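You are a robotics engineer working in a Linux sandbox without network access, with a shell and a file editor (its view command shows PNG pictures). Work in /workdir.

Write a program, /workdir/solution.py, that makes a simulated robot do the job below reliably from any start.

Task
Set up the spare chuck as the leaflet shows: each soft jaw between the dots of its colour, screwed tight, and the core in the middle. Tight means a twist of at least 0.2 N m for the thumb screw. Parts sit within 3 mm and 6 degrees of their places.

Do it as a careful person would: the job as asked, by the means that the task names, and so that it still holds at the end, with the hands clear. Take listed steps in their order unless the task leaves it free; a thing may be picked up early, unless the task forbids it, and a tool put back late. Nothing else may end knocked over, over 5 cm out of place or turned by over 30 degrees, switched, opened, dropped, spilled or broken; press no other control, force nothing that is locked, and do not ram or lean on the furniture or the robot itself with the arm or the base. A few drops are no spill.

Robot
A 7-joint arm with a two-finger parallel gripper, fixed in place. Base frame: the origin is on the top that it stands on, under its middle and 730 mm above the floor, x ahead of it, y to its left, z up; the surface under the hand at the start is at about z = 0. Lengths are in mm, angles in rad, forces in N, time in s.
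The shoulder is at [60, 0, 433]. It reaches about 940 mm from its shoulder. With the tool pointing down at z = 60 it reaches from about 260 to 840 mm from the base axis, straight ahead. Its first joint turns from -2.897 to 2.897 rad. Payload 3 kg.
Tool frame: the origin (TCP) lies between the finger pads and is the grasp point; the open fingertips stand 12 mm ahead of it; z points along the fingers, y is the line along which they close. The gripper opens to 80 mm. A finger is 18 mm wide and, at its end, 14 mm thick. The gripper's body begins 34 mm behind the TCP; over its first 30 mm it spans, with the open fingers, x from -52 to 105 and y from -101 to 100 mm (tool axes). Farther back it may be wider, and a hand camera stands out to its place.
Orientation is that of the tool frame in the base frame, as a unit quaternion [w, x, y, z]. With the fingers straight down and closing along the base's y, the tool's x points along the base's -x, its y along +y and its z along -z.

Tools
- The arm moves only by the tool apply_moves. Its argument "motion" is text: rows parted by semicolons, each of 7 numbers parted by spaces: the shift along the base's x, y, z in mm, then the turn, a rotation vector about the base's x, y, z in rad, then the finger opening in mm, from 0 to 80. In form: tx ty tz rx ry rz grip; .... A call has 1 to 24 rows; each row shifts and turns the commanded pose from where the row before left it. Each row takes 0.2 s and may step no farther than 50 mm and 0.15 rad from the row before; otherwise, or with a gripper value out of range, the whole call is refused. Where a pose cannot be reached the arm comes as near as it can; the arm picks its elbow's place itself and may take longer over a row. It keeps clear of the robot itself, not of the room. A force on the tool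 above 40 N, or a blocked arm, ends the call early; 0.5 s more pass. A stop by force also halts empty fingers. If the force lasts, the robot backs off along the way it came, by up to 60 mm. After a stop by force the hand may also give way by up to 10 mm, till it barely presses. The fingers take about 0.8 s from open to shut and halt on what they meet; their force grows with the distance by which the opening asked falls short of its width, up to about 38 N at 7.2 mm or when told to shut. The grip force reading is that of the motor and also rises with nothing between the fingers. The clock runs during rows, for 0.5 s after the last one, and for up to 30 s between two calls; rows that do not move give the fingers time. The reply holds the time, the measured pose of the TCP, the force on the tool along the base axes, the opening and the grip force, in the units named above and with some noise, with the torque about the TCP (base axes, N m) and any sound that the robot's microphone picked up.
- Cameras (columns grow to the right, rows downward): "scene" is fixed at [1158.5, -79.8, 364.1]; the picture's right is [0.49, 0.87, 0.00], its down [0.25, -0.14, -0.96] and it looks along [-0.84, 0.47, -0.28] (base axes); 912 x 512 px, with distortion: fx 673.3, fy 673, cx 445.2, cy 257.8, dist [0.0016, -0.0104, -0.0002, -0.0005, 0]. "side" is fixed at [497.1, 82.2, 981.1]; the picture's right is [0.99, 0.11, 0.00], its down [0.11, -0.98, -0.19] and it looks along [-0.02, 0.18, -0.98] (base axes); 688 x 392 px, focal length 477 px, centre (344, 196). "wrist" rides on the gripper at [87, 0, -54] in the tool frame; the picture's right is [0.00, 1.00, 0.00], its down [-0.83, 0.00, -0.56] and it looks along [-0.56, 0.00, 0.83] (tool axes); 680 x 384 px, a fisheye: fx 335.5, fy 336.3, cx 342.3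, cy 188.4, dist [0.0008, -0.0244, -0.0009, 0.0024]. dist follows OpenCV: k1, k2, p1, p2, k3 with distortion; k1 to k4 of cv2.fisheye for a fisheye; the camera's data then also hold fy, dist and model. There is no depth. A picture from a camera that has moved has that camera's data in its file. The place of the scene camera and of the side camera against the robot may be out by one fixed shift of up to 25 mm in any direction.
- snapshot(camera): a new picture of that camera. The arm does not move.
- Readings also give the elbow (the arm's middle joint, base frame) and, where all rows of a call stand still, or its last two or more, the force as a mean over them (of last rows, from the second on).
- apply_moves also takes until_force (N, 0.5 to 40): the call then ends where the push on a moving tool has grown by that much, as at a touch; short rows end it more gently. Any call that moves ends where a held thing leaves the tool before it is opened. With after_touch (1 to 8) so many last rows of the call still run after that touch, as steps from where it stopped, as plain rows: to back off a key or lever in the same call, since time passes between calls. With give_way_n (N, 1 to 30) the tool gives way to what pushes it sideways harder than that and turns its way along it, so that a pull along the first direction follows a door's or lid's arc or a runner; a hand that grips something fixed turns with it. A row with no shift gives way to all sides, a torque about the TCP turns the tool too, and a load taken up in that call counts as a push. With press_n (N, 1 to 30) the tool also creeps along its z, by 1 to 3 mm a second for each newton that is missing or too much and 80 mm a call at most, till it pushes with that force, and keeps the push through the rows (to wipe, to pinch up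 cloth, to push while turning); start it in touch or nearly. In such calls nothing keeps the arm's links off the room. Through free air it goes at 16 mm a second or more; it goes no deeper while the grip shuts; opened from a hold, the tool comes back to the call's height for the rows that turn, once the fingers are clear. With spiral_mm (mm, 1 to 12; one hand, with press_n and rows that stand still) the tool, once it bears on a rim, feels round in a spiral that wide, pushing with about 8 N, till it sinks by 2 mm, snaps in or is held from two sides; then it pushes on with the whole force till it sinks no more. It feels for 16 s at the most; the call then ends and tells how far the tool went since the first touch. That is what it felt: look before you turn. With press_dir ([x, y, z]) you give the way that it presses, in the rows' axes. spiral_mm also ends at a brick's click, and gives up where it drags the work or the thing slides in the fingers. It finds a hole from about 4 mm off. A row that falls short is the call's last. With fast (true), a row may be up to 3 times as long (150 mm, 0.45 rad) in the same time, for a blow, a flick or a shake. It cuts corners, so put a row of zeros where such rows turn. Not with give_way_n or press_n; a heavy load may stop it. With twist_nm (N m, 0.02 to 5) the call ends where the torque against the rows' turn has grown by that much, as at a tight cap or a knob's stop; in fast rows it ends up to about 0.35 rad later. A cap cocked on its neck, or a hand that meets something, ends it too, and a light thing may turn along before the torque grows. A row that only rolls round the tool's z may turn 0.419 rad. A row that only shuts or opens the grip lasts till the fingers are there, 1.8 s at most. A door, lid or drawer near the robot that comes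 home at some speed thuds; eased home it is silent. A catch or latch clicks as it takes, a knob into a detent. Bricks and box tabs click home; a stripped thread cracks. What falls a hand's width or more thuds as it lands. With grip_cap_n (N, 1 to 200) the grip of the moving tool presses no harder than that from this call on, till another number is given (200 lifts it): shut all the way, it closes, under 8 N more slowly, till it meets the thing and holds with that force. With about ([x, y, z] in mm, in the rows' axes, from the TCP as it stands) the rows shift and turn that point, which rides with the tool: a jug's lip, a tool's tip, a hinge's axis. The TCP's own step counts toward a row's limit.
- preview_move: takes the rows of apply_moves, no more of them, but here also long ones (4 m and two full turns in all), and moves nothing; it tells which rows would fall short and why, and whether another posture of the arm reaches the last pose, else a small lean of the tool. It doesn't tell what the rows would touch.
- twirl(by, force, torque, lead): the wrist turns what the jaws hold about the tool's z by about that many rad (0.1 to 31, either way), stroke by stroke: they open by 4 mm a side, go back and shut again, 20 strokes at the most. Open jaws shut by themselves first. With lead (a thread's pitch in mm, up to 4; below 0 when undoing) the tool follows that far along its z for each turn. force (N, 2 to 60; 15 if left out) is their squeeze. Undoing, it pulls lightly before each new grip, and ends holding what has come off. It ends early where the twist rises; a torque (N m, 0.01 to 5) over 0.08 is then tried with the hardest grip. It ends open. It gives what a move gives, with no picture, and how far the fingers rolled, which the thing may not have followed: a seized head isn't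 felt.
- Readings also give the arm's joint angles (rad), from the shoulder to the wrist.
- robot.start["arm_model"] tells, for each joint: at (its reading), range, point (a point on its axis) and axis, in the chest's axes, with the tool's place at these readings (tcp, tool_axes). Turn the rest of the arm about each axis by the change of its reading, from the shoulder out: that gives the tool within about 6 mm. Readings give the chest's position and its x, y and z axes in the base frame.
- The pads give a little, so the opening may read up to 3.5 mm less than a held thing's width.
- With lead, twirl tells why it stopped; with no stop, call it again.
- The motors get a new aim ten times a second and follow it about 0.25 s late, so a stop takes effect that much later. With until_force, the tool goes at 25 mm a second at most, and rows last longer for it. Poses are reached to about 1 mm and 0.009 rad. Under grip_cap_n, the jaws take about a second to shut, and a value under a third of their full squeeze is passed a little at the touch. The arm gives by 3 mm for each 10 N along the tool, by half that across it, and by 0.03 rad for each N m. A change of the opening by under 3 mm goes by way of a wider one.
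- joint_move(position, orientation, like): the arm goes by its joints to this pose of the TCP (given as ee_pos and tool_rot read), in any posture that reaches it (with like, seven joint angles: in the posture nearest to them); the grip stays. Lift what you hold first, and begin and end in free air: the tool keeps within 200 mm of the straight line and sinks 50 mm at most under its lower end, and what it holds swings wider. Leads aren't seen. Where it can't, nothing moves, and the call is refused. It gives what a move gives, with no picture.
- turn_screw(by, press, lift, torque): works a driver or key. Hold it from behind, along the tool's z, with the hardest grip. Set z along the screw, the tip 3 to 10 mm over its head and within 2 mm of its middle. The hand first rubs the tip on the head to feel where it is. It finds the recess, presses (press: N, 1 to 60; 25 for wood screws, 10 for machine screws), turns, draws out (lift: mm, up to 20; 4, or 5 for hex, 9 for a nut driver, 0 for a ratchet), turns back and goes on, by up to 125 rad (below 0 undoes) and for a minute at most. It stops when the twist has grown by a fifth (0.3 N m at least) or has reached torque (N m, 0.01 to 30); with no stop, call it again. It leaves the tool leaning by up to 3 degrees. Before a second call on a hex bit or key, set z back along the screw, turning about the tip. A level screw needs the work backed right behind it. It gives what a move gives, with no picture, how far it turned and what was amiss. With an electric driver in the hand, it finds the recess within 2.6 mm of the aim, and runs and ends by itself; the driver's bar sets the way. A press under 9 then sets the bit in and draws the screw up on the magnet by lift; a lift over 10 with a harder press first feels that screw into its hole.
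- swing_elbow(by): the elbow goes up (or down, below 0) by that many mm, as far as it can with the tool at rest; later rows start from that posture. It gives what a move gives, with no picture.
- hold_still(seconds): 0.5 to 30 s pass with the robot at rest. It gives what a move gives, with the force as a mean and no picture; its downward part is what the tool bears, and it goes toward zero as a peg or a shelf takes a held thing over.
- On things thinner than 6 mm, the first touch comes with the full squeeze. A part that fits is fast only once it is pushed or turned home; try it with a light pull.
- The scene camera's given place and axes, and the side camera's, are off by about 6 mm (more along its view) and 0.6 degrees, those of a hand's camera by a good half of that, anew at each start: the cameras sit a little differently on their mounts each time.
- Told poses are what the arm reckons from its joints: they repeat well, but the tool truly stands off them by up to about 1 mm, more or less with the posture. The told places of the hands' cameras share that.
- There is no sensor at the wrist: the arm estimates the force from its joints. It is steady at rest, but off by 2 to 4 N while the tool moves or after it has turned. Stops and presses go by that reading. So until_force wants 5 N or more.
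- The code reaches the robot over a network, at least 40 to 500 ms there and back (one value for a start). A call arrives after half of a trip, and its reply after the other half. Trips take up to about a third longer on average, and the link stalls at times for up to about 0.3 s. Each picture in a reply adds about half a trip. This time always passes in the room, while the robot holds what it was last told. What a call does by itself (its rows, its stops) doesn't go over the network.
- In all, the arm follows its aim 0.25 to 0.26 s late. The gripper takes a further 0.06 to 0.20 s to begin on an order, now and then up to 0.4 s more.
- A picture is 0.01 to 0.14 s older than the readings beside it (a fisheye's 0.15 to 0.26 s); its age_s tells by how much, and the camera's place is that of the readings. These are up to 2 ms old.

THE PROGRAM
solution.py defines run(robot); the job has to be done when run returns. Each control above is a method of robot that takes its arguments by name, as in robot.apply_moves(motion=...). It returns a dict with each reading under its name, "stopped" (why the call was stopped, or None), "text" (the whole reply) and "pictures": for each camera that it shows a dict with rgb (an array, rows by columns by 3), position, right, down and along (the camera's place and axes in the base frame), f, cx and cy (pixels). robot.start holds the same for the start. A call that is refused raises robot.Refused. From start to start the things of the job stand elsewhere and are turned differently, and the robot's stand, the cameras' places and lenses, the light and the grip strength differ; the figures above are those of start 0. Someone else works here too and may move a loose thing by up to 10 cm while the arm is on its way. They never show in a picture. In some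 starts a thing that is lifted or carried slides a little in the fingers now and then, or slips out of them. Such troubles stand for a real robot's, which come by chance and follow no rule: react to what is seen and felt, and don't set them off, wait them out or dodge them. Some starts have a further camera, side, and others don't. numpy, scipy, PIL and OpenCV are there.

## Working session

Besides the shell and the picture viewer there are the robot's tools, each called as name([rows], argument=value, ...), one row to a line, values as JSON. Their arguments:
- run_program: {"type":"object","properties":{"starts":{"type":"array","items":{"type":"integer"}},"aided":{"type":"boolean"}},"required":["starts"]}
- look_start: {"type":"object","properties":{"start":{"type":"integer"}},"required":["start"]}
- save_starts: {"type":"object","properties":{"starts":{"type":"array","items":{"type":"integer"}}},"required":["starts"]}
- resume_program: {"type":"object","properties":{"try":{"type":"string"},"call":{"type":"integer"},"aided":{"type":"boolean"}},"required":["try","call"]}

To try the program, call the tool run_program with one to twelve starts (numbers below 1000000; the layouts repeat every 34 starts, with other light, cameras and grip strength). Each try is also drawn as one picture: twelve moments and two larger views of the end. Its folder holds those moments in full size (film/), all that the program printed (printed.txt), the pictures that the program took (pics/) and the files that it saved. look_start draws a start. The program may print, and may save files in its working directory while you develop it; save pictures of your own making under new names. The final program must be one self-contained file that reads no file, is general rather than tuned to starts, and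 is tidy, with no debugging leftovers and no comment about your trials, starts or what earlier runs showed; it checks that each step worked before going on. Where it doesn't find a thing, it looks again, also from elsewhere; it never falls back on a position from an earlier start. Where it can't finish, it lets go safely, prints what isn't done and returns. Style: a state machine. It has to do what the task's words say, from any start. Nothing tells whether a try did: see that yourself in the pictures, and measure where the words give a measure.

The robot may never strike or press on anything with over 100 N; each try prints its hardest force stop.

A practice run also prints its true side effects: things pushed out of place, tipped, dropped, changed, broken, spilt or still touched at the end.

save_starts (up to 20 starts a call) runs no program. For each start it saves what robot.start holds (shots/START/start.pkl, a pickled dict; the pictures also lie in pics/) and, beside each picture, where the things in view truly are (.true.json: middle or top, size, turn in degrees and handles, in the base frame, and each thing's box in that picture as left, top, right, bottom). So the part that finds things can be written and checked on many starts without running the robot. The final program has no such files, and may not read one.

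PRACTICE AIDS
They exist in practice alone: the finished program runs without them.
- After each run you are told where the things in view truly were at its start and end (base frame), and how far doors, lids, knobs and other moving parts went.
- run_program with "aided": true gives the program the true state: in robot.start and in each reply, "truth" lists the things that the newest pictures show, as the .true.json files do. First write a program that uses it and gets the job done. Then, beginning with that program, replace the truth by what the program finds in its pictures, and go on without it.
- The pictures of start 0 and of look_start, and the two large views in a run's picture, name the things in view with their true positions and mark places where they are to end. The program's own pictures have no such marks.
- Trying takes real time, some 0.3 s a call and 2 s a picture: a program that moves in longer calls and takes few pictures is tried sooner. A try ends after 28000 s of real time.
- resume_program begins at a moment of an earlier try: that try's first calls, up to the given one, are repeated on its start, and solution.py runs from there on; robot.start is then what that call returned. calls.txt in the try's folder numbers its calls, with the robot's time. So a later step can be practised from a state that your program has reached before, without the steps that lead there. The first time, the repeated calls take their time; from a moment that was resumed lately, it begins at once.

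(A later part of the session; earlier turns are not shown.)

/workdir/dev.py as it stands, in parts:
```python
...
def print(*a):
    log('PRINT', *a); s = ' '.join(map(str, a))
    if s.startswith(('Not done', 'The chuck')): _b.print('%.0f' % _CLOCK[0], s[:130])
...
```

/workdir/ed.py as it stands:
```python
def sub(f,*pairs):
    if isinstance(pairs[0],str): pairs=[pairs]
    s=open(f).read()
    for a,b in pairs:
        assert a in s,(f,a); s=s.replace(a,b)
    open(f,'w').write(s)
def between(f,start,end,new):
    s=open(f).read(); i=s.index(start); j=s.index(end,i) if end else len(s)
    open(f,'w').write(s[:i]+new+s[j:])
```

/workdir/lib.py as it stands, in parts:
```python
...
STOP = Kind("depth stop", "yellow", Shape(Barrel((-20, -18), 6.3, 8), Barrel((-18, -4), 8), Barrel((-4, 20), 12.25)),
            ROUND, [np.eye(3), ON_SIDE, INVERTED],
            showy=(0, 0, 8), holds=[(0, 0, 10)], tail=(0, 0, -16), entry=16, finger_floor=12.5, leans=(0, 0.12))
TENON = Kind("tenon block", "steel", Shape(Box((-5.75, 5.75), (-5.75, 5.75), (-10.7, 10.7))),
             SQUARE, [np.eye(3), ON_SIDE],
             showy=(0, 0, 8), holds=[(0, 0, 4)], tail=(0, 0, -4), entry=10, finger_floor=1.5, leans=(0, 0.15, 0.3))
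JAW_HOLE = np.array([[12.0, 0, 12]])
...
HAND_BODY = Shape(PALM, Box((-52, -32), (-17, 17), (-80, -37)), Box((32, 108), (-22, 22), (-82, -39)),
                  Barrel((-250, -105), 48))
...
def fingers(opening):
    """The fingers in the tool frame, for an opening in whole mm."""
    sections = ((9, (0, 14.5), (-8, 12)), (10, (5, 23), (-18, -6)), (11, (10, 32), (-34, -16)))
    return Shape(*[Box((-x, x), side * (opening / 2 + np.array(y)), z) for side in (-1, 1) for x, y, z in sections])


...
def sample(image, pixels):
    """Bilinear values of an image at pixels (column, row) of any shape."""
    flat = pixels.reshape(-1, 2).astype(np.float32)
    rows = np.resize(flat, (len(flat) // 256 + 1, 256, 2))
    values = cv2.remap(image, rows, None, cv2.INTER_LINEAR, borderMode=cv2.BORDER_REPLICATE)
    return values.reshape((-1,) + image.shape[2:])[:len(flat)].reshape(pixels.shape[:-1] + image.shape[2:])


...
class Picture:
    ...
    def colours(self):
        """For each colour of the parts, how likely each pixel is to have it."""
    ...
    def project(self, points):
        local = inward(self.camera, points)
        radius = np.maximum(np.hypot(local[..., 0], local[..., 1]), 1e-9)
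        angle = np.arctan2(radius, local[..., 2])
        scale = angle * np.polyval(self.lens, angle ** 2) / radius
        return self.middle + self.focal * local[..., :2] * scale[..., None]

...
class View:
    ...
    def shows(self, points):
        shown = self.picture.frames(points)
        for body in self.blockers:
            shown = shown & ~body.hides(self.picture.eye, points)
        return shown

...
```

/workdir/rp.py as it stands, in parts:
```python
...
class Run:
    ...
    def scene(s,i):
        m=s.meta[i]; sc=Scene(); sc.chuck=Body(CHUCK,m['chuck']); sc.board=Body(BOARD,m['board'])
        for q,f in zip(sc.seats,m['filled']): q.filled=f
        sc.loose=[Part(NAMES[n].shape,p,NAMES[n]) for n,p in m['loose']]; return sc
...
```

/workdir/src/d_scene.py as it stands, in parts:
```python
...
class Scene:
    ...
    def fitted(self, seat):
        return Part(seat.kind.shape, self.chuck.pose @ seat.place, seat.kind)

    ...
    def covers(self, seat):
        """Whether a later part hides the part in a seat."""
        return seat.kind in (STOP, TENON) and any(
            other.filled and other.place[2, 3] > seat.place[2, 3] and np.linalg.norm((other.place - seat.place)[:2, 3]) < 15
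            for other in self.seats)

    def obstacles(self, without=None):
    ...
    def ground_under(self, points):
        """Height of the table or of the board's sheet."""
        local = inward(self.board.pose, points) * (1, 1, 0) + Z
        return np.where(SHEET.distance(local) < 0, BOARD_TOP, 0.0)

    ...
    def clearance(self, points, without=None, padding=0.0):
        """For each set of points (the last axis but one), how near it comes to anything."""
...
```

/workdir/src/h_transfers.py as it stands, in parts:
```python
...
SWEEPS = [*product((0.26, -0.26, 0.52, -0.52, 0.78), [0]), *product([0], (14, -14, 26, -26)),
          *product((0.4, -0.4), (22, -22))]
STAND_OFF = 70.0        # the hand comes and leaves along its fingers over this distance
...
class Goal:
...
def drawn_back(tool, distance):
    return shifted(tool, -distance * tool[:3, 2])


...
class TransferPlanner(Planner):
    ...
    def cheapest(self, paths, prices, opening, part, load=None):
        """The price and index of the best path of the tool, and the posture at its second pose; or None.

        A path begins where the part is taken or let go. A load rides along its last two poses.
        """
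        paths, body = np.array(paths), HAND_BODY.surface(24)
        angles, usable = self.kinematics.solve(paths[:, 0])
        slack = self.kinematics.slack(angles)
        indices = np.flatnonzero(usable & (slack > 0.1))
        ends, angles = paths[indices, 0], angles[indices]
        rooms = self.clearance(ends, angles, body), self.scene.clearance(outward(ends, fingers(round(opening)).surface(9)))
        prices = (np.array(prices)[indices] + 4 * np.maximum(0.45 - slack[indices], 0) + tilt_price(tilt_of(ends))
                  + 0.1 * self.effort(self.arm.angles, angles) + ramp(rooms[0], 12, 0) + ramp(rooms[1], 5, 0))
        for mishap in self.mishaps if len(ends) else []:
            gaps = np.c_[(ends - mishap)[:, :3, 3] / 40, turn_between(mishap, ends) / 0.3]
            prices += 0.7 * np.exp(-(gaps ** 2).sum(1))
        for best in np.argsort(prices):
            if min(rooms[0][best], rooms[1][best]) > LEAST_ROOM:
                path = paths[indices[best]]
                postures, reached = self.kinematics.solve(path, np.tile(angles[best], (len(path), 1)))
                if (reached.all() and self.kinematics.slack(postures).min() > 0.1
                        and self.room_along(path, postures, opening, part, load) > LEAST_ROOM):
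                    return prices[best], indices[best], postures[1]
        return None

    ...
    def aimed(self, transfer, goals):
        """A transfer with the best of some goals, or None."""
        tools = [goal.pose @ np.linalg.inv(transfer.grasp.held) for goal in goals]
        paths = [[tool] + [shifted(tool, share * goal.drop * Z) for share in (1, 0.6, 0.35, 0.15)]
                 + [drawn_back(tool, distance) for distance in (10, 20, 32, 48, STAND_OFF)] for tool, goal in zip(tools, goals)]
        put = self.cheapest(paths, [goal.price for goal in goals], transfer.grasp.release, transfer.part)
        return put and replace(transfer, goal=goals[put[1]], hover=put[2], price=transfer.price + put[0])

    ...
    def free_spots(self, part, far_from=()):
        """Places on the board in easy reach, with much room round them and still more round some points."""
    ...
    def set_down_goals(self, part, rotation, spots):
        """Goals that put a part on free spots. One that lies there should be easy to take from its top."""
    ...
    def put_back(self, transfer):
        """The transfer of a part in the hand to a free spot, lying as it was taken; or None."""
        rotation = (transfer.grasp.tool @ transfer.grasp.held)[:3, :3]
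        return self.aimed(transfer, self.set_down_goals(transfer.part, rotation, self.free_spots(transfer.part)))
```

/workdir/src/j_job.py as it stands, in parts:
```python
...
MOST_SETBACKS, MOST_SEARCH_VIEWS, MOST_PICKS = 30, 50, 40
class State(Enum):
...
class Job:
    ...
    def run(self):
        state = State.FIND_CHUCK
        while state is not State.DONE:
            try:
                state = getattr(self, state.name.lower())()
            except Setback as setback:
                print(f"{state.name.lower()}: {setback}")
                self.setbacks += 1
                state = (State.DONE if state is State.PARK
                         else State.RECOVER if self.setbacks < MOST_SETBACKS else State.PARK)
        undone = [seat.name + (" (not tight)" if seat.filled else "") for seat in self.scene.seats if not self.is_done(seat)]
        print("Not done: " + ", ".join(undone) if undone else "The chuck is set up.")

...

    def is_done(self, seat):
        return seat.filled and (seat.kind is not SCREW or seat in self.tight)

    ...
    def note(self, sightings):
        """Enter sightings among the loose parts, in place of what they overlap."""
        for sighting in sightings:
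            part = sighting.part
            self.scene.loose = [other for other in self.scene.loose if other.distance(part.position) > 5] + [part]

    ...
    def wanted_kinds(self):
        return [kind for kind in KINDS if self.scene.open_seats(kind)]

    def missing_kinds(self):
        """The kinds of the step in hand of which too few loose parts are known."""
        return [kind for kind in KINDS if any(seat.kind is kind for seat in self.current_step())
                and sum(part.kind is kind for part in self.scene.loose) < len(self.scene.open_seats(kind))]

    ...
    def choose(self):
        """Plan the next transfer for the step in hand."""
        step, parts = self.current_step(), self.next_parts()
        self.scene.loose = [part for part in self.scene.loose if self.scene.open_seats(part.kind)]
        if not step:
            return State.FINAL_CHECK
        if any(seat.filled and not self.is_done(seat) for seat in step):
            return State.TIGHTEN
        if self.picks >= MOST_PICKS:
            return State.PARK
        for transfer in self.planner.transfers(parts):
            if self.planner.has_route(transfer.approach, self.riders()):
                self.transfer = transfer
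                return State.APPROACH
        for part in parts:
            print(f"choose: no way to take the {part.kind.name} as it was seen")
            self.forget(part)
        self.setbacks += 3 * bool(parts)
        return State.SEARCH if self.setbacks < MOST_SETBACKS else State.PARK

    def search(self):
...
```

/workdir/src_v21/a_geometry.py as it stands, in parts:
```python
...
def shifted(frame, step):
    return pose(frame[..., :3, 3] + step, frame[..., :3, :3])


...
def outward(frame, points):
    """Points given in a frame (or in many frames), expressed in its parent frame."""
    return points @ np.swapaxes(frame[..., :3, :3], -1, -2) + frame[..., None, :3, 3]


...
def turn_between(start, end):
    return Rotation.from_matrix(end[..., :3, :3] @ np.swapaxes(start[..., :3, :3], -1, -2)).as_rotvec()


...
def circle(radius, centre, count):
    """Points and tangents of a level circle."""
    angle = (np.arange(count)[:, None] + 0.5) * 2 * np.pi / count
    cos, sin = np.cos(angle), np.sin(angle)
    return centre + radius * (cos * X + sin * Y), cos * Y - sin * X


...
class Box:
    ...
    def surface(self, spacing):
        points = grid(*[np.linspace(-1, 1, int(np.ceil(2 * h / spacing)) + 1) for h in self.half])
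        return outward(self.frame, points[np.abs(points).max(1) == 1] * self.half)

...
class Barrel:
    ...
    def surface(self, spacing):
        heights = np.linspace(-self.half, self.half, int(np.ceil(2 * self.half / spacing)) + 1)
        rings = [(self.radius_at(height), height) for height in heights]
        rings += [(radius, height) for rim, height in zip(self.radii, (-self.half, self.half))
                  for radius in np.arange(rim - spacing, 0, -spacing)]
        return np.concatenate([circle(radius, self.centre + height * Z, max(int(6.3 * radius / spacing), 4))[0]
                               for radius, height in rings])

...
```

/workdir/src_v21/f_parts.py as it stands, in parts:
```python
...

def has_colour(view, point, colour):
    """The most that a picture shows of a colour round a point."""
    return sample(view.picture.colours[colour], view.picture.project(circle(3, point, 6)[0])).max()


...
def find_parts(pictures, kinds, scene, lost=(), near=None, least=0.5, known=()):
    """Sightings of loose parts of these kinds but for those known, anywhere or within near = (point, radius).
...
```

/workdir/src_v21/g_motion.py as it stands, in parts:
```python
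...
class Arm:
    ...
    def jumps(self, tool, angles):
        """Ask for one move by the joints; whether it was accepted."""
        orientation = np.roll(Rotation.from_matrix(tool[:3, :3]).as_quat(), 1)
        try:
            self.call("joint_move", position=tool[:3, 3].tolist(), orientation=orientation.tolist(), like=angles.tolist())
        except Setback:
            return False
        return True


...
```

```bash
cd /workdir; awk 'length>120 {print FILENAME":"FNR": "$0}' src/*.py; cat > unused.py <<'E'
import ast,re,collections
s=open('lib.py').read(); t=ast.parse(s)
words=collections.Counter(re.findall(r'\w+',s))
for n in ast.walk(t):
    names=[]
    if isinstance(n,(ast.FunctionDef,ast.ClassDef)): names=[n.name]+([a.arg for a in n.args.args] if isinstance(n,ast.FunctionDef) else [])
    elif isinstance(n,ast.Name) and isinstance(n.ctx,ast.Store): names=[n.id]
    elif isinstance(n,ast.Attribute) and isinstance(n.ctx,ast.Store): names=[n.attr]
    elif isinstance(n,ast.alias): names=[n.asname or n.name]
    for x in names:
        if words[x]<2: print('unused',x,getattr(n,'lineno',''))
for f in ast.walk(t):
    if isinstance(f,ast.FunctionDef):
        loads={n.id for n in ast.walk(f) if isinstance(n,ast.Name) and isinstance(n.ctx,ast.Load)}
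        for x in {n.id for n in ast.walk(f) if isinstance(n,ast.Name) and isinstance(n.ctx,ast.Store)}|{a.arg for a in f.args.args}:
            if x not in loads and x not in('_','self'): print('local',f.name,x)
E
python3 unused.py; sed -n 1,30p src/a_geometry.py
```

```text
src/d_scene.py:42:             other.filled and other.place[2, 3] > seat.place[2, 3] and np.linalg.norm((other.place - seat.place)[:2, 3]) < 15
src/f_parts.py:124:             if first.shows(seen) and np.mean([has_colour(view, seen, colour) for view in views if view.shows(seen)]) > 0.45:
src/g_motion.py:74:             self.call("joint_move", position=tool[:3, 3].tolist(), orientation=orientation.tolist(), like=angles.tolist())
src/g_motion.py:125:         return all(np.all(room >= np.minimum(np.minimum(room[0] + 0.15 * way, room[-1] + 0.15 * (way[-1] - way)), 22) - 2)
src/h_transfers.py:107:             tool = shifted(tool, Z * max((np.maximum(scene.ground_under(points), floor) + room - points[:, 2]).max(), 0))
src/h_transfers.py:143:         rooms = self.clearance(ends, angles, body), self.scene.clearance(outward(ends, fingers(round(opening)).surface(9)))
src/h_transfers.py:183:                  + [drawn_back(tool, distance) for distance in (10, 20, 32, 48, STAND_OFF)] for tool, goal in zip(tools, goals)]
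src/h_transfers.py:287:                       for style in styles if style.higher != 4 and tuple(style.hold) == holds[0] for twist, aside in SWEEPS]
src/j_job.py:58:         undone = [seat.name + (" (not tight)" if seat.filled else "") for seat in self.scene.seats if not self.is_done(seat)]
src/j_job.py:198:         sightings = find_parts(pictures, self.wanted_kinds(), self.scene, self.missing_kinds(), (point, 130), 0.54, known)
src/j_job.py:220:         better = [sighting for sighting in find_parts([picture], [jaw.kind], self.scene, [jaw.kind], (jaw.position, 15), 0.7, others)
src/j_job.py:221:                   if sighting.support > support + 0.5 and np.linalg.norm(turn_between(sighting.part.pose, jaw.pose)) > 0.5]
src/j_job.py:276:                 return (outward(sighting.part.pose, JAW_HOLE) - outward(self.scene.fitted(jaw).pose, JAW_HOLE))[0] * (1, 1, 0)
src/j_job.py:419:         self.note(find_parts([picture], kinds, self.scene, near=(part.position, 130), least=0.62, known=self.scene.loose))
unused find_chuck 1759
unused survey 1788
unused set_down 1924
unused check_seat 1940
unused tighten 1949
unused recover 1982
unused take_stock 1999
unused final_check 2011
unused park 2015
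local edges eye
"""Set up the spare chuck as its leaflet shows.

The parts go in in the leaflet's order: depth stop, tenon blocks, soft jaws, thumb screws, core.
Everything is found with the wrist camera. Lengths are in mm, angles in rad, forces in N, and a
pose is a 4 x 4 matrix in the base frame unless its name says otherwise.
"""
from dataclasses import dataclass, field, replace
from enum import Enum, auto
from functools import cached_property, lru_cache, partial
from itertools import islice, product

import cv2
import numpy as np
from scipy.spatial.transform import Rotation

X, Y, Z = np.eye(3)


# ---------------------------------------------------------------------------------------------
# Poses and shapes
# ---------------------------------------------------------------------------------------------

def unit(vector):
    return vector / np.maximum(np.linalg.norm(vector, axis=-1, keepdims=True), 1e-9)


def turn(axis, angle):
    """Rotation matrices about unit axes; both arguments may be arrays."""
    axis, angle = np.asarray(axis, float), np.asarray(angle, float)[..., None, None]
    cross = np.cross(np.eye(3), axis[..., None, :])
```

```bash
cd /workdir; sed -n 104,127p src/g_motion.py; cat > e1.py <<'E'
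from ed import *
sub('src/d_scene.py','''        return seat.kind in (STOP, TENON) and any(
            other.filled and other.place[2, 3] > seat.place[2, 3] and np.linalg.norm((other.place - seat.place)[:2, 3]) < 15
            for other in self.seats)
''','''        offsets = [(other.place - seat.place)[:3, 3] for other in self.seats if other.filled]
        return seat.kind in (STOP, TENON) and any(z > 0 and np.hypot(x, y) < 15 for x, y, z in offsets)
''')
sub('src/f_parts.py','''            if first.shows(seen) and np.mean([has_colour(view, seen, colour) for view in views if view.shows(seen)]) > 0.45:
''','''            if first.shows(seen) and colour_round(seen, colour, views) > 0.45:
''')
sub('src/f_parts.py','''def has_colour(view, point, colour):
    """The most that a picture shows of a colour round a point."""
    return sample(view.picture.colours[colour], view.picture.project(circle(3, point, 6)[0])).max()
''','''def colour_round(point, colour, views):
    """The most of a colour that is seen round a point, as a mean over the views that show it."""
    ring, pictures = circle(3, point, 6)[0], [view.picture for view in views if view.shows(point)]
    return np.mean([sample(picture.colours[colour], picture.project(ring)).max() for picture in pictures])
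''')
sub('src/g_motion.py','''        orientation = np.roll(Rotation.from_matrix(tool[:3, :3]).as_quat(), 1)
''','''        orientation = np.roll(Rotation.from_matrix(tool[:3, :3]).as_quat(), 1).tolist()
''')
sub('src/g_motion.py','orientation=orientation.tolist(),','orientation=orientation,')
sub('src/h_transfers.py','''            tool = shifted(tool, Z * max((np.maximum(scene.ground_under(points), floor) + room - points[:, 2]).max(), 0))
''','''            lack = np.maximum(scene.ground_under(points), floor) + room - points[:, 2]
            tool = shifted(tool, max(lack.max(), 0) * Z)
''')
sub('src/h_transfers.py','''        paths, body = np.array(paths), HAND_BODY.surface(24)
''','''        paths, body, tips = np.array(paths), HAND_BODY.surface(24), fingers(round(opening)).surface(9)
''')
sub('src/h_transfers.py','self.scene.clearance(outward(ends, fingers(round(opening)).surface(9)))','self.scene.clearance(outward(ends, tips))')
sub('src/h_transfers.py','''                 + [drawn_back(tool, distance) for distance in (10, 20, 32, 48, STAND_OFF)] for tool, goal in zip(tools, goals)]
''','''                 + [drawn_back(tool, distance) for distance in (10, 20, 32, 48, STAND_OFF)]
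                 for tool, goal in zip(tools, goals)]
''')
sub('src/h_transfers.py','''                      for style in styles if style.higher != 4 and tuple(style.hold) == holds[0] for twist, aside in SWEEPS]
''','''                      for style in styles if style.higher != 4 and tuple(style.hold) == holds[0]
                      for twist, aside in SWEEPS]
''')
sub('src/j_job.py','''        undone = [seat.name + (" (not tight)" if seat.filled else "") for seat in self.scene.seats if not self.is_done(seat)]
''','''        undone = [seat.name + " (not tight)" * seat.filled for seat in self.scene.seats if not self.is_done(seat)]
''')
sub('src/j_job.py','''        sightings = find_parts(pictures, self.wanted_kinds(), self.scene, self.missing_kinds(), (point, 130), 0.54, known)
''','''        sightings = find_parts(pictures, self.wanted_kinds(), self.scene, lost=self.missing_kinds(),
                               near=(point, 130), least=0.54, known=known)
''')
sub('src/j_job.py','''        better = [sighting for sighting in find_parts([picture], [jaw.kind], self.scene, [jaw.kind], (jaw.position, 15), 0.7, others)
                  if sighting.support > support + 0.5 and np.linalg.norm(turn_between(sighting.part.pose, jaw.pose)) > 0.5]
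''','''        sightings = find_parts([picture], [jaw.kind], self.scene, lost=[jaw.kind],
                               near=(jaw.position, 15), least=0.7, known=others)
        better = [sighting for sighting in sightings if sighting.support > support + 0.5
                  and np.linalg.norm(turn_between(sighting.part.pose, jaw.pose)) > 0.5]
''')
sub('src/j_job.py','''                return (outward(sighting.part.pose, JAW_HOLE) - outward(self.scene.fitted(jaw).pose, JAW_HOLE))[0] * (1, 1, 0)
''','''                offset = outward(sighting.part.pose, JAW_HOLE) - outward(self.scene.fitted(jaw).pose, JAW_HOLE)
                return offset[0] * (1, 1, 0)
''')
sub('src/j_job.py','''        self.note(find_parts([picture], kinds, self.scene, near=(part.position, 130), least=0.62, known=self.scene.loose))
''','''        self.note(find_parts([picture], kinds, self.scene, near=(part.position, 130), least=0.62,
                             known=self.scene.loose))
''')
E
python3 e1.py; grep -n "def edges" -B1 -A6 src/a_geometry.py | head -50; grep -n "has_colour" *.py src/*.py | grep -v "^lib\|^solution" | head
```

```text
        upright = np.array([[np.arctan2(y, x), -0.1, 0, 2.2, 0, 0.9, roll]
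                            for (x, y, _), roll in zip(tools[:, :3, 3] - self.kinematics.shoulder, ends[:, 6])])
        routes += [route[:1] + list(upright) + route[1:] for route in routes if len(route) != 1]
        for route in routes:
            if self.is_clear([ends[0]] + route + [goal], points):
                return route + [goal]
        raise Setback("no clear route")

    def has_route(self, goal, points):
        try:
            return bool(self.route(goal, points))
        except Setback:
            return False

    def is_clear(self, postures, points):
        """Whether a route has room; next to its ends it may have as little as they have."""
        angles = np.concatenate([np.linspace(start, end, int(self.effort(start, end) / 0.05) + 2)
                                 for start, end in zip(postures, postures[1:])])
        tools = self.kinematics.forward(angles)[0]
        rooms = self.clearance(tools, angles, points), outward(tools, points)[..., 2].min(1) - TALLEST_LOOSE
        way = np.r_[0, np.cumsum(np.linalg.norm(np.diff(tools[:, :3, 3], axis=0), axis=1))]
        return all(np.all(room >= np.minimum(np.minimum(room[0] + 0.15 * way, room[-1] + 0.15 * (way[-1] - way)), 22) - 2)
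                   for room in rooms)

116-
117:    def edges(self, eye, spacing):
118-        return self.twelve_edges(*np.clip(2 * self.half / spacing, 3, 40).astype(int))
119-
120-    @lru_cache(maxsize=None)
121-    def twelve_edges(self, *counts):
122-        edges = []
123-        for axis, count in enumerate(counts):
--
162-
163:    def edges(self, eye, spacing):
164-        ends = self.centre + np.outer((-self.half, self.half), Z)
165-        edges = [circle(radius, end, int(np.clip(6.3 * radius / spacing, 8, 90)))
166-                 for radius, end in zip(self.radii, ends)]
167-        away = (eye - self.centre)[:2]
168-        lean = np.diff(self.radii)[0] / (2 * self.half) * (eye - self.centre)[2]
169-        spread = (self.radii.mean() + lean) / max(np.linalg.norm(away), 1e-6)
--
193-
194:    def edges(self, eye, spacing):
195-        """Points and tangents of the edges, outlines and marks that show from a place."""
196-        marks = [mark for mark in self.marks if abs(unit(eye - mark[0][0])[2]) > 0.35]
197-        points, tangents = joined([solid.edges(eye, spacing) for solid in self.solids] + marks)
198-        shown = ~self.hides(eye, points)
199-        return points[shown], tangents[shown]
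200-
e1.py:8:sub('src/f_parts.py','''            if first.shows(seen) and np.mean([has_colour(view, seen, colour) for view in views if view.shows(seen)]) > 0.45:
e1.py:11:sub('src/f_parts.py','''def has_colour(view, point, colour):
t33.py:11:        print(i,m['tag'],round(np.linalg.norm(p.eye-P)),[(s.part.position.round(),round(float(s.quality),2)) for s in S],'true q %.2f'%appraise(part,v).quality,'steel %.2f'%has_colour(v[0],P+2*Z,'steel'),'grey %.2f'%has_colour(v[0],P+2*Z,'grey'),'spots',[round(float(np.linalg.norm(np.cross(P-p.eye,unit(s-p.eye))))) for s in spots(p,'steel',j.scene) if np.linalg.norm(s-P)<40])
```

```bash
cd /workdir; cat > e1.py <<'E'
from ed import *
sub('src/g_motion.py','''        return all(np.all(room >= np.minimum(np.minimum(room[0] + 0.15 * way, room[-1] + 0.15 * (way[-1] - way)), 22) - 2)
                   for room in rooms)
''','''        needs = [np.minimum(room[0] + 0.15 * way, room[-1] + 0.15 * (way[-1] - way)) for room in rooms]
        return all(np.all(room >= np.minimum(need, 22) - 2) for room, need in zip(rooms, needs))
''')
sub('src/h_transfers.py','''        """The transfer of a part in the hand to a free spot, lying as it was taken; or None."""
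        rotation = (transfer.grasp.tool @ transfer.grasp.held)[:3, :3]
        return self.aimed(transfer, self.set_down_goals(transfer.part, rotation, self.free_spots(transfer.part)))
''','''        """The transfer of a part in the hand to a free spot, or else to where it was; it lies as it was taken."""
        taken = transfer.grasp.tool @ transfer.grasp.held
        goals = self.set_down_goals(transfer.part, taken[:3, :3], self.free_spots(transfer.part))
        return self.aimed(transfer, goals) or self.aimed(transfer, [Goal(taken, 60.0)])
''')
sub('src/j_job.py','''                self.setbacks += 1
                state = (State.DONE if state is State.PARK
                         else State.RECOVER if self.setbacks < MOST_SETBACKS else State.PARK)
''','''                state = State.DONE if state is State.PARK else self.after_setback(State.RECOVER)
''')
sub('src/j_job.py','''    def is_done(self, seat):''','''    def after_setback(self, state, weight=1):
        """The state to go on with, unless too much has gone wrong. There are a few more tries to put a part down."""
        self.setbacks += weight
        return state if self.setbacks < MOST_SETBACKS + 4 * (self.held is not None) else State.PARK

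    def is_done(self, seat):''')
sub('src/j_job.py','''        self.setbacks += 3 * bool(parts)
        return State.SEARCH if self.setbacks < MOST_SETBACKS else State.PARK
''','''        return self.after_setback(State.SEARCH, 3 * bool(parts))
''')
sub('src/j_job.py','''                self.setbacks += 1
                return State.SEARCH if self.setbacks < MOST_SETBACKS else State.PARK
''','''                return self.after_setback(State.SEARCH)
''')
sub('src/j_job.py','''            self.setbacks += 1
            return State.CHOOSE if self.setbacks < MOST_SETBACKS else State.PARK
''','''            return self.after_setback(State.CHOOSE)
''')
E
python3 e1.py; ./build.sh dev.py; awk 'length>120 {print FILENAME":"FNR": "$0}' src/*.py; python3 -c "import lib"; grep -n "setbacks" src/j_job.py
```

```text
45:        self.setbacks = self.picks = 0
63:        self.setbacks += weight
64:        return state if self.setbacks < MOST_SETBACKS + 4 * (self.held is not None) else State.PARK
```

run_program(starts=[80,81,82,83,84,85,86,87,88,89,90,91], aided=true)

```text
start 80: the program ran to its end; ended at 1257 s after 485 calls; force stops 0; side effects: none; picture: runs/025_start80/film.png
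truly, at the start (base frame, mm): depth stop middle [628.0, 375.0, 28.0], turned 145.0 degrees; tenon block middle [237.0, 198.0, 19.0], turned 7.0 degrees; red soft jaw middle [285.0, 298.0, 20.0], turned 90.0 degrees; tenon block middle [283.0, 413.0, 19.0], turned -83.0 degrees; yellow soft jaw middle [159.0, 303.0, 20.0], turned 7.0 degrees; tenon block middle [276.0, 92.0, 11.0], turned -103.0 degrees; blue soft jaw middle [363.0, 297.0, 20.0], turned -156.0 degrees; round mould core middle [805.0, 314.0, 35.0], turned -70.0 degrees; thumb screw middle [690.0, 200.0, 33.0], turned 0.0 degrees; thumb screw middle [755.0, 200.0, 33.0], turned 0.0 degrees; thumb screw middle [820.0, 200.0, 33.0], turned 0.0 degrees; spare chuck middle [520.0, 240.0, 35.0], turned 0.0 degrees
truly, at the end (base frame, mm): depth stop middle [519.0, 240.0, 52.0], turned 173.0 degrees; tenon block middle [488.0, 221.0, 63.0], turned 29.0 degrees; red soft jaw middle [520.0, 288.0, 74.0], turned 89.0 degrees; tenon block middle [551.0, 221.0, 63.0], turned -30.0 degrees; yellow soft jaw middle [477.0, 215.0, 74.0], turned -151.0 degrees; tenon block middle [520.0, 276.0, 63.0], turned -90.0 degrees; blue soft jaw middle [562.0, 214.0, 74.0], turned -30.0 degrees; round mould core middle [519.0, 239.0, 98.0], turned -174.0 degrees; thumb screw middle [520.0, 300.0, 77.0], turned -55.0 degrees; thumb screw middle [572.0, 208.0, 77.0], turned -88.0 degrees; thumb screw middle [466.0, 209.0, 77.0], turned -31.0 degrees; spare chuck middle [519.0, 239.0, 35.0], turned -1.0 degrees; chuck kit board middle [520.0, 270.0, 21.0], turned 0.0 degrees; chuck leaflet middle [520.0, 542.0, 133.0], turned 0.0 degrees
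1257 The chuck is set up.

start 81: the program ran to its end; ended at 1182 s after 468 calls; force stops 0; side effects: none; picture: runs/025_start81/film.png
truly, at the start (base frame, mm): depth stop middle [687.0, 464.0, 28.0], turned -121.0 degrees; tenon block middle [311.0, 141.0, 11.0], turned 92.0 degrees; red soft jaw middle [235.0, 348.0, 20.0], turned 90.0 degrees; tenon block middle [90.0, 256.0, 19.0], turned 69.0 degrees; yellow soft jaw middle [133.0, 330.0, 20.0], turned 58.0 degrees; tenon block middle [199.0, 216.0, 19.0], turned -152.0 degrees; blue soft jaw middle [300.0, 348.0, 20.0], turned 90.0 degrees; round mould core middle [740.0, 370.0, 35.0], turned 0.0 degrees; thumb screw middle [640.0, 250.0, 33.0], turned 0.0 degrees; thumb screw middle [705.0, 250.0, 33.0], turned 0.0 degrees; thumb screw middle [850.0, 227.0, 32.0], turned 89.0 degrees; spare chuck middle [470.0, 290.0, 35.0], turned 0.0 degrees; chuck kit board middle [470.0, 320.0, 21.0], turned 0.0 degrees
truly, at the end (base frame, mm): depth stop middle [470.0, 289.0, 52.0], turned -45.0 degrees; tenon block middle [438.0, 271.0, 63.0], turned -150.0 degrees; red soft jaw middle [470.0, 339.0, 74.0], turned 90.0 degrees; tenon block middle [470.0, 326.0, 63.0], turned 90.0 degrees; yellow soft jaw middle [427.0, 265.0, 74.0], turned -151.0 degrees; tenon block middle [502.0, 270.0, 63.0], turned 150.0 degrees; blue soft jaw middle [513.0, 265.0, 74.0], turned -30.0 degrees; round mould core middle [470.0, 289.0, 98.0], turned 150.0 degrees; thumb screw middle [523.0, 259.0, 77.0], turned -54.0 degrees; thumb screw middle [470.0, 350.0, 77.0], turned -65.0 degrees; thumb screw middle [417.0, 259.0, 77.0], turned -128.0 degrees; spare chuck middle [470.0, 289.0, 35.0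], turned 0.0 degrees; chuck kit board middle [470.0, 320.0, 21.0], turned 0.0 degrees; chuck leaflet middle [401.0, 595.0, 133.0], turned 0.0 degrees
1182 The chuck is set up.

start 82: the program ran to its end; ended at 1083 s after 441 calls; force stops 0; side effects: none; picture: runs/025_start82/film.png
truly, at the start (base frame, mm): depth stop middle [407.0, 426.0, 28.0], turned 138.0 degrees; tenon block middle [602.0, 388.0, 19.0], turned -104.0 degrees; red soft jaw middle [235.0, 348.0, 20.0], turned 90.0 degrees; tenon block middle [248.0, 436.0, 19.0], turned 25.0 degrees; yellow soft jaw middle [72.0, 350.0, 20.0], turned -165.0 degrees; tenon block middle [129.0, 275.0, 19.0], turned 107.0 degrees; blue soft jaw middle [293.0, 343.0, 20.0], turned -114.0 degrees; round mould core middle [740.0, 370.0, 35.0], turned 0.0 degrees; thumb screw middle [640.0, 250.0, 33.0], turned 0.0 degrees; thumb screw middle [710.0, 232.0, 33.0], turned -178.0 degrees; thumb screw middle [770.0, 250.0, 33.0], turned 0.0 degrees
truly, at the end (base frame, mm): depth stop middle [470.0, 290.0, 52.0], turned 157.0 degrees; tenon block middle [470.0, 326.0, 63.0], turned 180.0 degrees; red soft jaw middle [470.0, 339.0, 74.0], turned 90.0 degrees; tenon block middle [502.0, 271.0, 63.0], turned 60.0 degrees; yellow soft jaw middle [428.0, 264.0, 74.0], turned -150.0 degrees; tenon block middle [438.0, 271.0, 63.0], turned 30.0 degrees; blue soft jaw middle [512.0, 265.0, 74.0], turned -30.0 degrees; round mould core middle [469.0, 290.0, 98.0], turned -90.0 degrees; thumb screw middle [417.0, 259.0, 77.0], turned -3.0 degrees; thumb screw middle [523.0, 259.0, 77.0], turned 136.0 degrees; thumb screw middle [470.0, 350.0, 77.0], turned -55.0 degrees; spare chuck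 middle [470.0, 289.0, 35.0], turned 0.0 degrees; chuck kit board middle [470.0, 320.0, 21.0], turned 0.0 degrees; chuck leaflet middle [482.0, 603.0, 133.0], turned 0.0 degrees
1083 The chuck is set up.

start 83: the program ran to its end; ended at 1412 s after 650 calls; force stops 0; side effects: none; picture: runs/025_start83/film.png
truly, at the start (base frame, mm): depth stop middle [590.0, 412.0, 28.0], turned -44.0 degrees; tenon block middle [74.0, 222.0, 19.0], turned 41.0 degrees; red soft jaw middle [233.0, 361.0, 20.0], turned 128.0 degrees; tenon block middle [320.0, 137.0, 6.0], turned -91.0 degrees; yellow soft jaw middle [75.0, 339.0, 20.0], turned 47.0 degrees; tenon block middle [413.0, 440.0, 19.0], turned 97.0 degrees; blue soft jaw middle [300.0, 348.0, 20.0], turned 90.0 degrees; round mould core middle [740.0, 370.0, 35.0], turned 0.0 degrees; thumb screw middle [640.0, 250.0, 33.0], turned 0.0 degrees; thumb screw middle [705.0, 250.0, 33.0], turned 0.0 degrees; thumb screw middle [770.0, 250.0, 33.0], turned 0.0 degrees; chuck leaflet middle [490.0, 602.0, 133.0], turned 0.0 degrees; spare chuck middle [470.0, 290.0, 35.0], turned 0.0 degrees; chuck kit board middle [470.0, 320.0, 21.0], turned 0.0 degrees
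truly, at the end (base frame, mm): depth stop middle [470.0, 289.0, 52.0], turned -94.0 degrees; red soft jaw middle [470.0, 338.0, 74.0], turned 90.0 degrees; tenon block middle [470.0, 326.0, 63.0], turned -90.0 degrees; yellow soft jaw middle [427.0, 265.0, 74.0], turned -150.0 degrees; tenon block middle [501.0, 270.0, 63.0], turned -30.0 degrees; blue soft jaw middle [512.0, 265.0, 74.0], turned -30.0 degrees; round mould core middle [469.0, 289.0, 98.0], turned 153.0 degrees; thumb screw middle [470.0, 350.0, 77.0], turned 5.0 degrees; thumb screw middle [417.0, 259.0, 77.0], turned 19.0 degrees; thumb screw middle [522.0, 258.0, 77.0], turned 21.0 degrees; spare chuck middle [470.0, 289.0, 35.0], turned 0.0 degrees; chuck kit board middle [470.0, 320.0, 21.0], turned 0.0 degrees; chuck leaflet middle [490.0, 602.0, 133.0], turned 0.0 degrees
1412 The chuck is set up.

start 84: the program ran to its end; ended at 1224 s after 533 calls; force stops 0; side effects: none; picture: runs/025_start84/film.png
truly, at the start (base frame, mm): depth stop middle [474.0, 452.0, 28.0], turned 44.0 degrees; tenon block middle [146.0, 439.0, 19.0], turned 112.0 degrees; red soft jaw middle [223.0, 342.0, 20.0], turned 55.0 degrees; tenon block middle [191.0, 265.0, 19.0], turned 98.0 degrees; yellow soft jaw middle [128.0, 356.0, 20.0], turned 173.0 degrees; tenon block middle [106.0, 420.0, 19.0], turned -86.0 degrees; blue soft jaw middle [300.0, 348.0, 20.0], turned 90.0 degrees; round mould core middle [740.0, 370.0, 35.0], turned 0.0 degrees; thumb screw middle [640.0, 250.0, 33.0], turned 0.0 degrees; thumb screw middle [705.0, 250.0, 33.0], turned 0.0 degrees; thumb screw middle [850.0, 210.0, 32.0], turned 173.0 degrees
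truly, at the end (base frame, mm): depth stop middle [470.0, 289.0, 52.0], turned 44.0 degrees; tenon block middle [438.0, 271.0, 63.0], turned 120.0 degrees; red soft jaw middle [471.0, 339.0, 74.0], turned 90.0 degrees; tenon block middle [502.0, 271.0, 63.0], turned 60.0 degrees; yellow soft jaw middle [427.0, 265.0, 74.0], turned -150.0 degrees; tenon block middle [470.0, 326.0, 63.0], turned 180.0 degrees; blue soft jaw middle [512.0, 265.0, 74.0], turned -30.0 degrees; round mould core middle [470.0, 290.0, 98.0], turned -64.0 degrees; thumb screw middle [470.0, 350.0, 77.0], turned 12.0 degrees; thumb screw middle [523.0, 259.0, 77.0], turned -69.0 degrees; thumb screw middle [417.0, 259.0, 77.0], turned -153.0 degrees; spare chuck middle [470.0, 289.0, 35.0], turned 0.0 degrees; chuck kit board middle [470.0, 320.0, 21.0], turned 0.0 degrees; chuck leaflet middle [470.0, 593.0, 133.0], turned 0.0 degrees
1224 The chuck is set up.

start 85: the program ran to its end; ended at 1369 s after 620 calls; force stops 0; side effects: none; picture: runs/025_start85/film.png
truly, at the start (base frame, mm): depth stop middle [637.0, 84.0, 28.0], turned -110.0 degrees; tenon block middle [517.0, 294.0, 19.0], turned -82.0 degrees; red soft jaw middle [335.0, 248.0, 20.0], turned 90.0 degrees; tenon block middle [231.0, 87.0, 19.0], turned 171.0 degrees; yellow soft jaw middle [218.0, 245.0, 20.0], turned -76.0 degrees; tenon block middle [290.0, 335.0, 19.0], turned 96.0 degrees; blue soft jaw middle [401.0, 233.0, 20.0], turned 164.0 degrees; round mould core middle [840.0, 270.0, 35.0], turned 0.0 degrees; thumb screw middle [740.0, 150.0, 33.0], turned 0.0 degrees; thumb screw middle [805.0, 150.0, 33.0], turned 0.0 degrees; thumb screw middle [870.0, 150.0, 33.0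], turned 0.0 degrees; chuck leaflet middle [570.0, 492.0, 133.0], turned 0.0 degrees
truly, at the end (base frame, mm): depth stop middle [570.0, 190.0, 52.0], turned -101.0 degrees; tenon block middle [570.0, 226.0, 63.0], turned -92.0 degrees; red soft jaw middle [570.0, 238.0, 74.0], turned 90.0 degrees; tenon block middle [538.0, 171.0, 63.0], turned -151.0 degrees; yellow soft jaw middle [527.0, 165.0, 74.0], turned -151.0 degrees; tenon block middle [601.0, 170.0, 63.0], turned 60.0 degrees; blue soft jaw middle [612.0, 164.0, 74.0], turned -30.0 degrees; round mould core middle [570.0, 187.0, 98.0], turned 139.0 degrees; thumb screw middle [571.0, 250.0, 77.0], turned 17.0 degrees; thumb screw middle [517.0, 159.0, 77.0], turned 9.0 degrees; thumb screw middle [623.0, 158.0, 77.0], turned -55.0 degrees; spare chuck middle [570.0, 189.0, 35.0], turned -1.0 degrees; chuck kit board middle [570.0, 220.0, 21.0], turned 0.0 degrees; chuck leaflet middle [570.0, 492.0, 133.0], turned 0.0 degrees
1369 The chuck is set up.

start 86: the program ran to its end; ended at 1260 s after 468 calls; force stops 0; side effects: none; picture: runs/025_start86/film.png
truly, at the start (base frame, mm): depth stop middle [863.0, 248.0, 28.0], turned -102.0 degrees; tenon block middle [357.0, 144.0, 11.0], turned 12.0 degrees; red soft jaw middle [235.0, 348.0, 20.0], turned 90.0 degrees; tenon block middle [226.0, 437.0, 19.0], turned -156.0 degrees; yellow soft jaw middle [170.0, 348.0, 20.0], turned 90.0 degrees; tenon block middle [219.0, 230.0, 19.0], turned 20.0 degrees; blue soft jaw middle [300.0, 348.0, 20.0], turned 90.0 degrees; round mould core middle [740.0, 370.0, 35.0], turned 0.0 degrees; thumb screw middle [626.0, 267.0, 33.0], turned -171.0 degrees; thumb screw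 middle [705.0, 250.0, 33.0], turned 0.0 degrees; thumb screw middle [770.0, 250.0, 33.0], turned 0.0 degrees
truly, at the end (base frame, mm): depth stop middle [469.0, 290.0, 52.0], turned 148.0 degrees; tenon block middle [437.0, 272.0, 63.0], turned 29.0 degrees; red soft jaw middle [470.0, 339.0, 74.0], turned 90.0 degrees; tenon block middle [501.0, 271.0, 63.0], turned 150.0 degrees; yellow soft jaw middle [426.0, 266.0, 74.0], turned -152.0 degrees; tenon block middle [470.0, 327.0, 63.0], turned -91.0 degrees; blue soft jaw middle [511.0, 265.0, 74.0], turned -32.0 degrees; round mould core middle [469.0, 291.0, 98.0], turned -91.0 degrees; thumb screw middle [521.0, 259.0, 77.0], turned 113.0 degrees; thumb screw middle [470.0, 351.0, 77.0], turned -66.0 degrees; thumb screw middle [416.0, 260.0, 77.0], turned -4.0 degrees; spare chuck middle [469.0, 290.0, 35.0], turned -1.0 degrees; chuck kit board middle [470.0, 320.0, 21.0], turned 0.0 degrees; chuck leaflet middle [470.0, 593.0, 133.0], turned 0.0 degrees
1260 The chuck is set up.

start 87: the program ran to its end; ended at 1156 s after 466 calls; force stops 0; side effects: none; picture: runs/025_start87/film.png
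truly, at the start (base frame, mm): depth stop middle [336.0, -131.0, 28.0], turned -52.0 degrees; tenon block middle [449.0, 186.0, 19.0], turned -79.0 degrees; red soft jaw middle [633.0, 144.0, 20.0], turned -57.0 degrees; tenon block middle [492.0, -86.0, 19.0], turned -67.0 degrees; yellow soft jaw middle [748.0, 251.0, 20.0], turned 175.0 degrees; tenon block middle [578.0, -13.0, 19.0], turned -74.0 degrees; blue soft jaw middle [582.0, 103.0, 20.0], turned 118.0 degrees; round mould core middle [304.0, -219.0, 35.0], turned -135.0 degrees; thumb screw middle [290.0, -64.0, 33.0], turned -135.0 degrees; thumb screw middle [244.0, -110.0, 33.0], turned -135.0 degrees; thumb screw middle [198.0, -156.0, 33.0], turned -135.0 degrees; spare chuck middle [438.0, 28.0, 35.0], turned -135.0 degrees; chuck kit board middle [460.0, 7.0, 21.0], turned -135.0 degrees; chuck leaflet middle [652.0, -186.0, 133.0], turned -135.0 degrees
truly, at the end (base frame, mm): depth stop middle [438.0, 27.0, 52.0], turned -124.0 degrees; red soft jaw middle [473.0, -7.0, 74.0], turned -46.0 degrees; tenon block middle [447.0, 63.0, 63.0], turned -105.0 degrees; yellow soft jaw middle [450.0, 75.0, 74.0], turned 75.0 degrees; tenon block middle [402.0, 18.0, 63.0], turned 15.0 degrees; blue soft jaw middle [391.0, 15.0, 74.0], turned -166.0 degrees; round mould core middle [438.0, 28.0, 98.0], turned -149.0 degrees; thumb screw middle [454.0, 87.0, 77.0], turned -83.0 degrees; thumb screw middle [481.0, -15.0, 77.0], turned 159.0 degrees; thumb screw middle [379.0, 12.0, 77.0], turned 157.0 degrees; spare chuck middle [438.0, 28.0, 35.0], turned -135.0 degrees; chuck kit board middle [460.0, 7.0, 21.0], turned -135.0 degrees; chuck leaflet middle [652.0, -186.0, 133.0], turned -135.0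 degrees
1156 The chuck is set up.

start 88: the program ran to its end; ended at 1189 s after 473 calls; force stops 1, the hardest at 40 N; side effects: none; picture: runs/025_start88/film.png
truly, at the start (base frame, mm): depth stop middle [691.0, 14.0, 12.0], turned 180.0 degrees; tenon block middle [543.0, 361.0, 19.0], turned -89.0 degrees; red soft jaw middle [335.0, 248.0, 20.0], turned 90.0 degrees; tenon block middle [217.0, 86.0, 19.0], turned 156.0 degrees; yellow soft jaw middle [259.0, 265.0, 20.0], turned 170.0 degrees; tenon block middle [419.0, 40.0, 6.0], turned -178.0 degrees; blue soft jaw middle [416.0, 249.0, 20.0], turned 75.0 degrees; round mould core middle [827.0, 272.0, 35.0], turned 72.0 degrees; thumb screw middle [740.0, 150.0, 33.0], turned 0.0 degrees; thumb screw middle [805.0, 150.0, 33.0], turned 0.0 degrees; thumb screw middle [857.0, 167.0, 33.0], turned -67.0 degrees
truly, at the end (base frame, mm): depth stop middle [570.0, 189.0, 52.0], turned -20.0 degrees; tenon block middle [570.0, 226.0, 63.0], turned -91.0 degrees; red soft jaw middle [570.0, 238.0, 74.0], turned 89.0 degrees; tenon block middle [538.0, 171.0, 63.0], turned -151.0 degrees; yellow soft jaw middle [527.0, 164.0, 74.0], turned -151.0 degrees; tenon block middle [601.0, 170.0, 63.0], turned 59.0 degrees; blue soft jaw middle [612.0, 164.0, 74.0], turned -31.0 degrees; round mould core middle [570.0, 189.0, 98.0], turned -33.0 degrees; thumb screw middle [570.0, 250.0, 77.0], turned -37.0 degrees; thumb screw middle [517.0, 159.0, 77.0], turned -18.0 degrees; thumb screw middle [622.0, 158.0, 77.0], turned -94.0 degrees; spare chuck middle [570.0, 189.0, 35.0], turned -1.0 degrees; chuck kit board middle [570.0, 220.0, 21.0], turned 0.0 degrees; chuck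 leaflet middle [570.0, 492.0, 133.0], turned 0.0 degrees
1189 The chuck is set up.

start 89: the program ran to its end; ended at 1181 s after 467 calls; force stops 0; side effects: none; picture: runs/025_start89/film.png
truly, at the start (base frame, mm): depth stop middle [417.0, 89.0, 28.0], turned 42.0 degrees; tenon block middle [273.0, 527.0, 19.0], turned 140.0 degrees; red soft jaw middle [330.0, 680.0, 20.0], turned 23.0 degrees; tenon block middle [381.0, 533.0, 19.0], turned -84.0 degrees; yellow soft jaw middle [343.0, 766.0, 20.0], turned -125.0 degrees; tenon block middle [186.0, 718.0, 19.0], turned 133.0 degrees; blue soft jaw middle [348.0, 600.0, 20.0], turned 0.0 degrees; round mould core middle [369.0, 175.0, 35.0], turned -148.0 degrees; thumb screw middle [250.0, 260.0, 33.0], turned -90.0 degrees; thumb screw middle [232.0, 209.0, 33.0], turned -156.0 degrees; thumb screw middle [250.0, 130.0, 33.0], turned -90.0 degrees; lens cloth middle [393.0, -112.0, 20.0], its own corners [[483.0, -82.0, 1.0], [399.0, -130.0, 1.0], [257.0, -124.0, 1.0], [382.0, -77.0, 31.0]], 16% lying open; chuck leaflet middle [597.0, 416.0, 133.0], turned -91.0 degrees
truly, at the end (base frame, mm): depth stop middle [290.0, 430.0, 52.0], turned 114.0 degrees; tenon block middle [272.0, 398.0, 63.0], turned -120.0 degrees; red soft jaw middle [339.0, 430.0, 74.0], turned 0.0 degrees; tenon block middle [327.0, 429.0, 63.0], turned 180.0 degrees; yellow soft jaw middle [266.0, 473.0, 74.0], turned 120.0 degrees; tenon block middle [272.0, 462.0, 63.0], turned 120.0 degrees; blue soft jaw middle [265.0, 387.0, 74.0], turned -120.0 degrees; round mould core middle [291.0, 430.0, 98.0], turned -119.0 degrees; thumb screw middle [351.0, 429.0, 77.0], turned -126.0 degrees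; thumb screw middle [259.0, 377.0, 77.0], turned 44.0 degrees; thumb screw middle [260.0, 483.0, 77.0], turned 123.0 degrees; spare chuck middle [290.0, 430.0, 35.0], turned -90.0 degrees; chuck kit board middle [320.0, 430.0, 21.0], turned -90.0 degrees; chuck leaflet middle [597.0, 416.0, 133.0], turned -91.0 degrees
1181 The chuck is set up.

start 90: the program ran to its end; ended at 1194 s after 451 calls; force stops 0; side effects: none; picture: runs/025_start90/film.png
truly, at the start (base frame, mm): depth stop middle [771.0, 236.0, 28.0], turned 165.0 degrees; tenon block middle [265.0, -21.0, 19.0], turned 170.0 degrees; red soft jaw middle [335.0, 148.0, 20.0], turned 90.0 degrees; tenon block middle [473.0, 66.0, 19.0], turned 119.0 degrees; yellow soft jaw middle [281.0, 135.0, 20.0], turned 138.0 degrees; tenon block middle [363.0, 259.0, 19.0], turned -119.0 degrees; blue soft jaw middle [423.0, 137.0, 20.0], turned 24.0 degrees; round mould core middle [827.0, 161.0, 35.0], turned 132.0 degrees; thumb screw middle [740.0, 50.0, 33.0], turned 0.0 degrees; thumb screw middle [795.0, -84.0, 9.0], turned -7.0 degrees; thumb screw middle [870.0, 50.0, 33.0], turned 0.0 degrees; spare chuck middle [570.0, 90.0, 35.0], turned 0.0 degrees; chuck kit board middle [570.0, 120.0, 21.0], turned 0.0 degrees
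truly, at the end (base frame, mm): depth stop middle [570.0, 90.0, 52.0], turned 149.0 degrees; tenon block middle [538.0, 71.0, 63.0], turned -61.0 degrees; red soft jaw middle [570.0, 138.0, 74.0], turned 90.0 degrees; tenon block middle [602.0, 71.0, 63.0], turned -121.0 degrees; yellow soft jaw middle [527.0, 65.0, 74.0], turned -151.0 degrees; tenon block middle [571.0, 126.0, 63.0], turned -90.0 degrees; blue soft jaw middle [613.0, 64.0, 74.0], turned -30.0 degrees; round mould core middle [571.0, 90.0, 98.0], turned 26.0 degrees; thumb screw middle [570.0, 150.0, 77.0], turned 36.0 degrees; thumb screw middle [517.0, 59.0, 77.0], turned 16.0 degrees; thumb screw middle [623.0, 59.0, 77.0], turned -38.0 degrees; spare chuck middle [570.0, 89.0, 35.0], turned 0.0 degrees; chuck kit board middle [570.0, 120.0, 21.0], turned 0.0 degrees; chuck leaflet middle [570.0, 393.0, 133.0], turned 0.0 degrees
1194 The chuck is set up.

start 91: the program ran to its end; ended at 1177 s after 521 calls; force stops 0; side effects: none; picture: runs/025_start91/film.png
truly, at the start (base frame, mm): depth stop middle [320.0, 79.0, 28.0], turned 78.0 degrees; tenon block middle [181.0, 282.0, 19.0], turned 101.0 degrees; red soft jaw middle [331.0, 672.0, 20.0], turned -9.0 degrees; tenon block middle [404.0, 608.0, 19.0], turned 176.0 degrees; yellow soft jaw middle [336.0, 777.0, 20.0], turned 74.0 degrees; tenon block middle [225.0, 814.0, 19.0], turned -165.0 degrees; blue soft jaw middle [338.0, 572.0, 20.0], turned -164.0 degrees; round mould core middle [373.0, 179.0, 35.0], turned 22.0 degrees; thumb screw middle [250.0, 260.0, 33.0], turned -90.0 degrees; thumb screw middle [250.0, 195.0, 33.0], turned -90.0 degrees; thumb screw middle [250.0, 130.0, 33.0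], turned -90.0 degrees; chuck leaflet middle [593.0, 430.0, 133.0], turned -90.0 degrees; lens cloth middle [393.0, -112.0, 20.0], its own corners [[483.0, -82.0, 1.0], [399.0, -130.0, 1.0], [257.0, -124.0, 1.0], [382.0, -77.0, 31.0]], 16% lying open
truly, at the end (base frame, mm): depth stop middle [291.0, 429.0, 52.0], turned 78.0 degrees; tenon block middle [272.0, 397.0, 63.0], turned 150.0 degrees; red soft jaw middle [340.0, 429.0, 74.0], turned 0.0 degrees; tenon block middle [272.0, 461.0, 63.0], turned -150.0 degrees; yellow soft jaw middle [266.0, 472.0, 74.0], turned 120.0 degrees; tenon block middle [328.0, 430.0, 63.0], turned 90.0 degrees; blue soft jaw middle [266.0, 387.0, 74.0], turned -120.0 degrees; round mould core middle [291.0, 428.0, 98.0], turned 52.0 degrees; thumb screw middle [260.0, 377.0, 77.0], turned -132.0 degrees; thumb screw middle [351.0, 429.0, 77.0], turned -53.0 degrees; thumb screw middle [260.0, 482.0, 77.0], turned 134.0 degrees; spare chuck middle [290.0, 429.0, 35.0], turned -90.0 degrees; chuck kit board middle [320.0, 430.0, 21.0], turned -90.0 degrees; chuck leaflet middle [593.0, 430.0, 133.0], turned -90.0 degrees
1177 The chuck is set up.
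```

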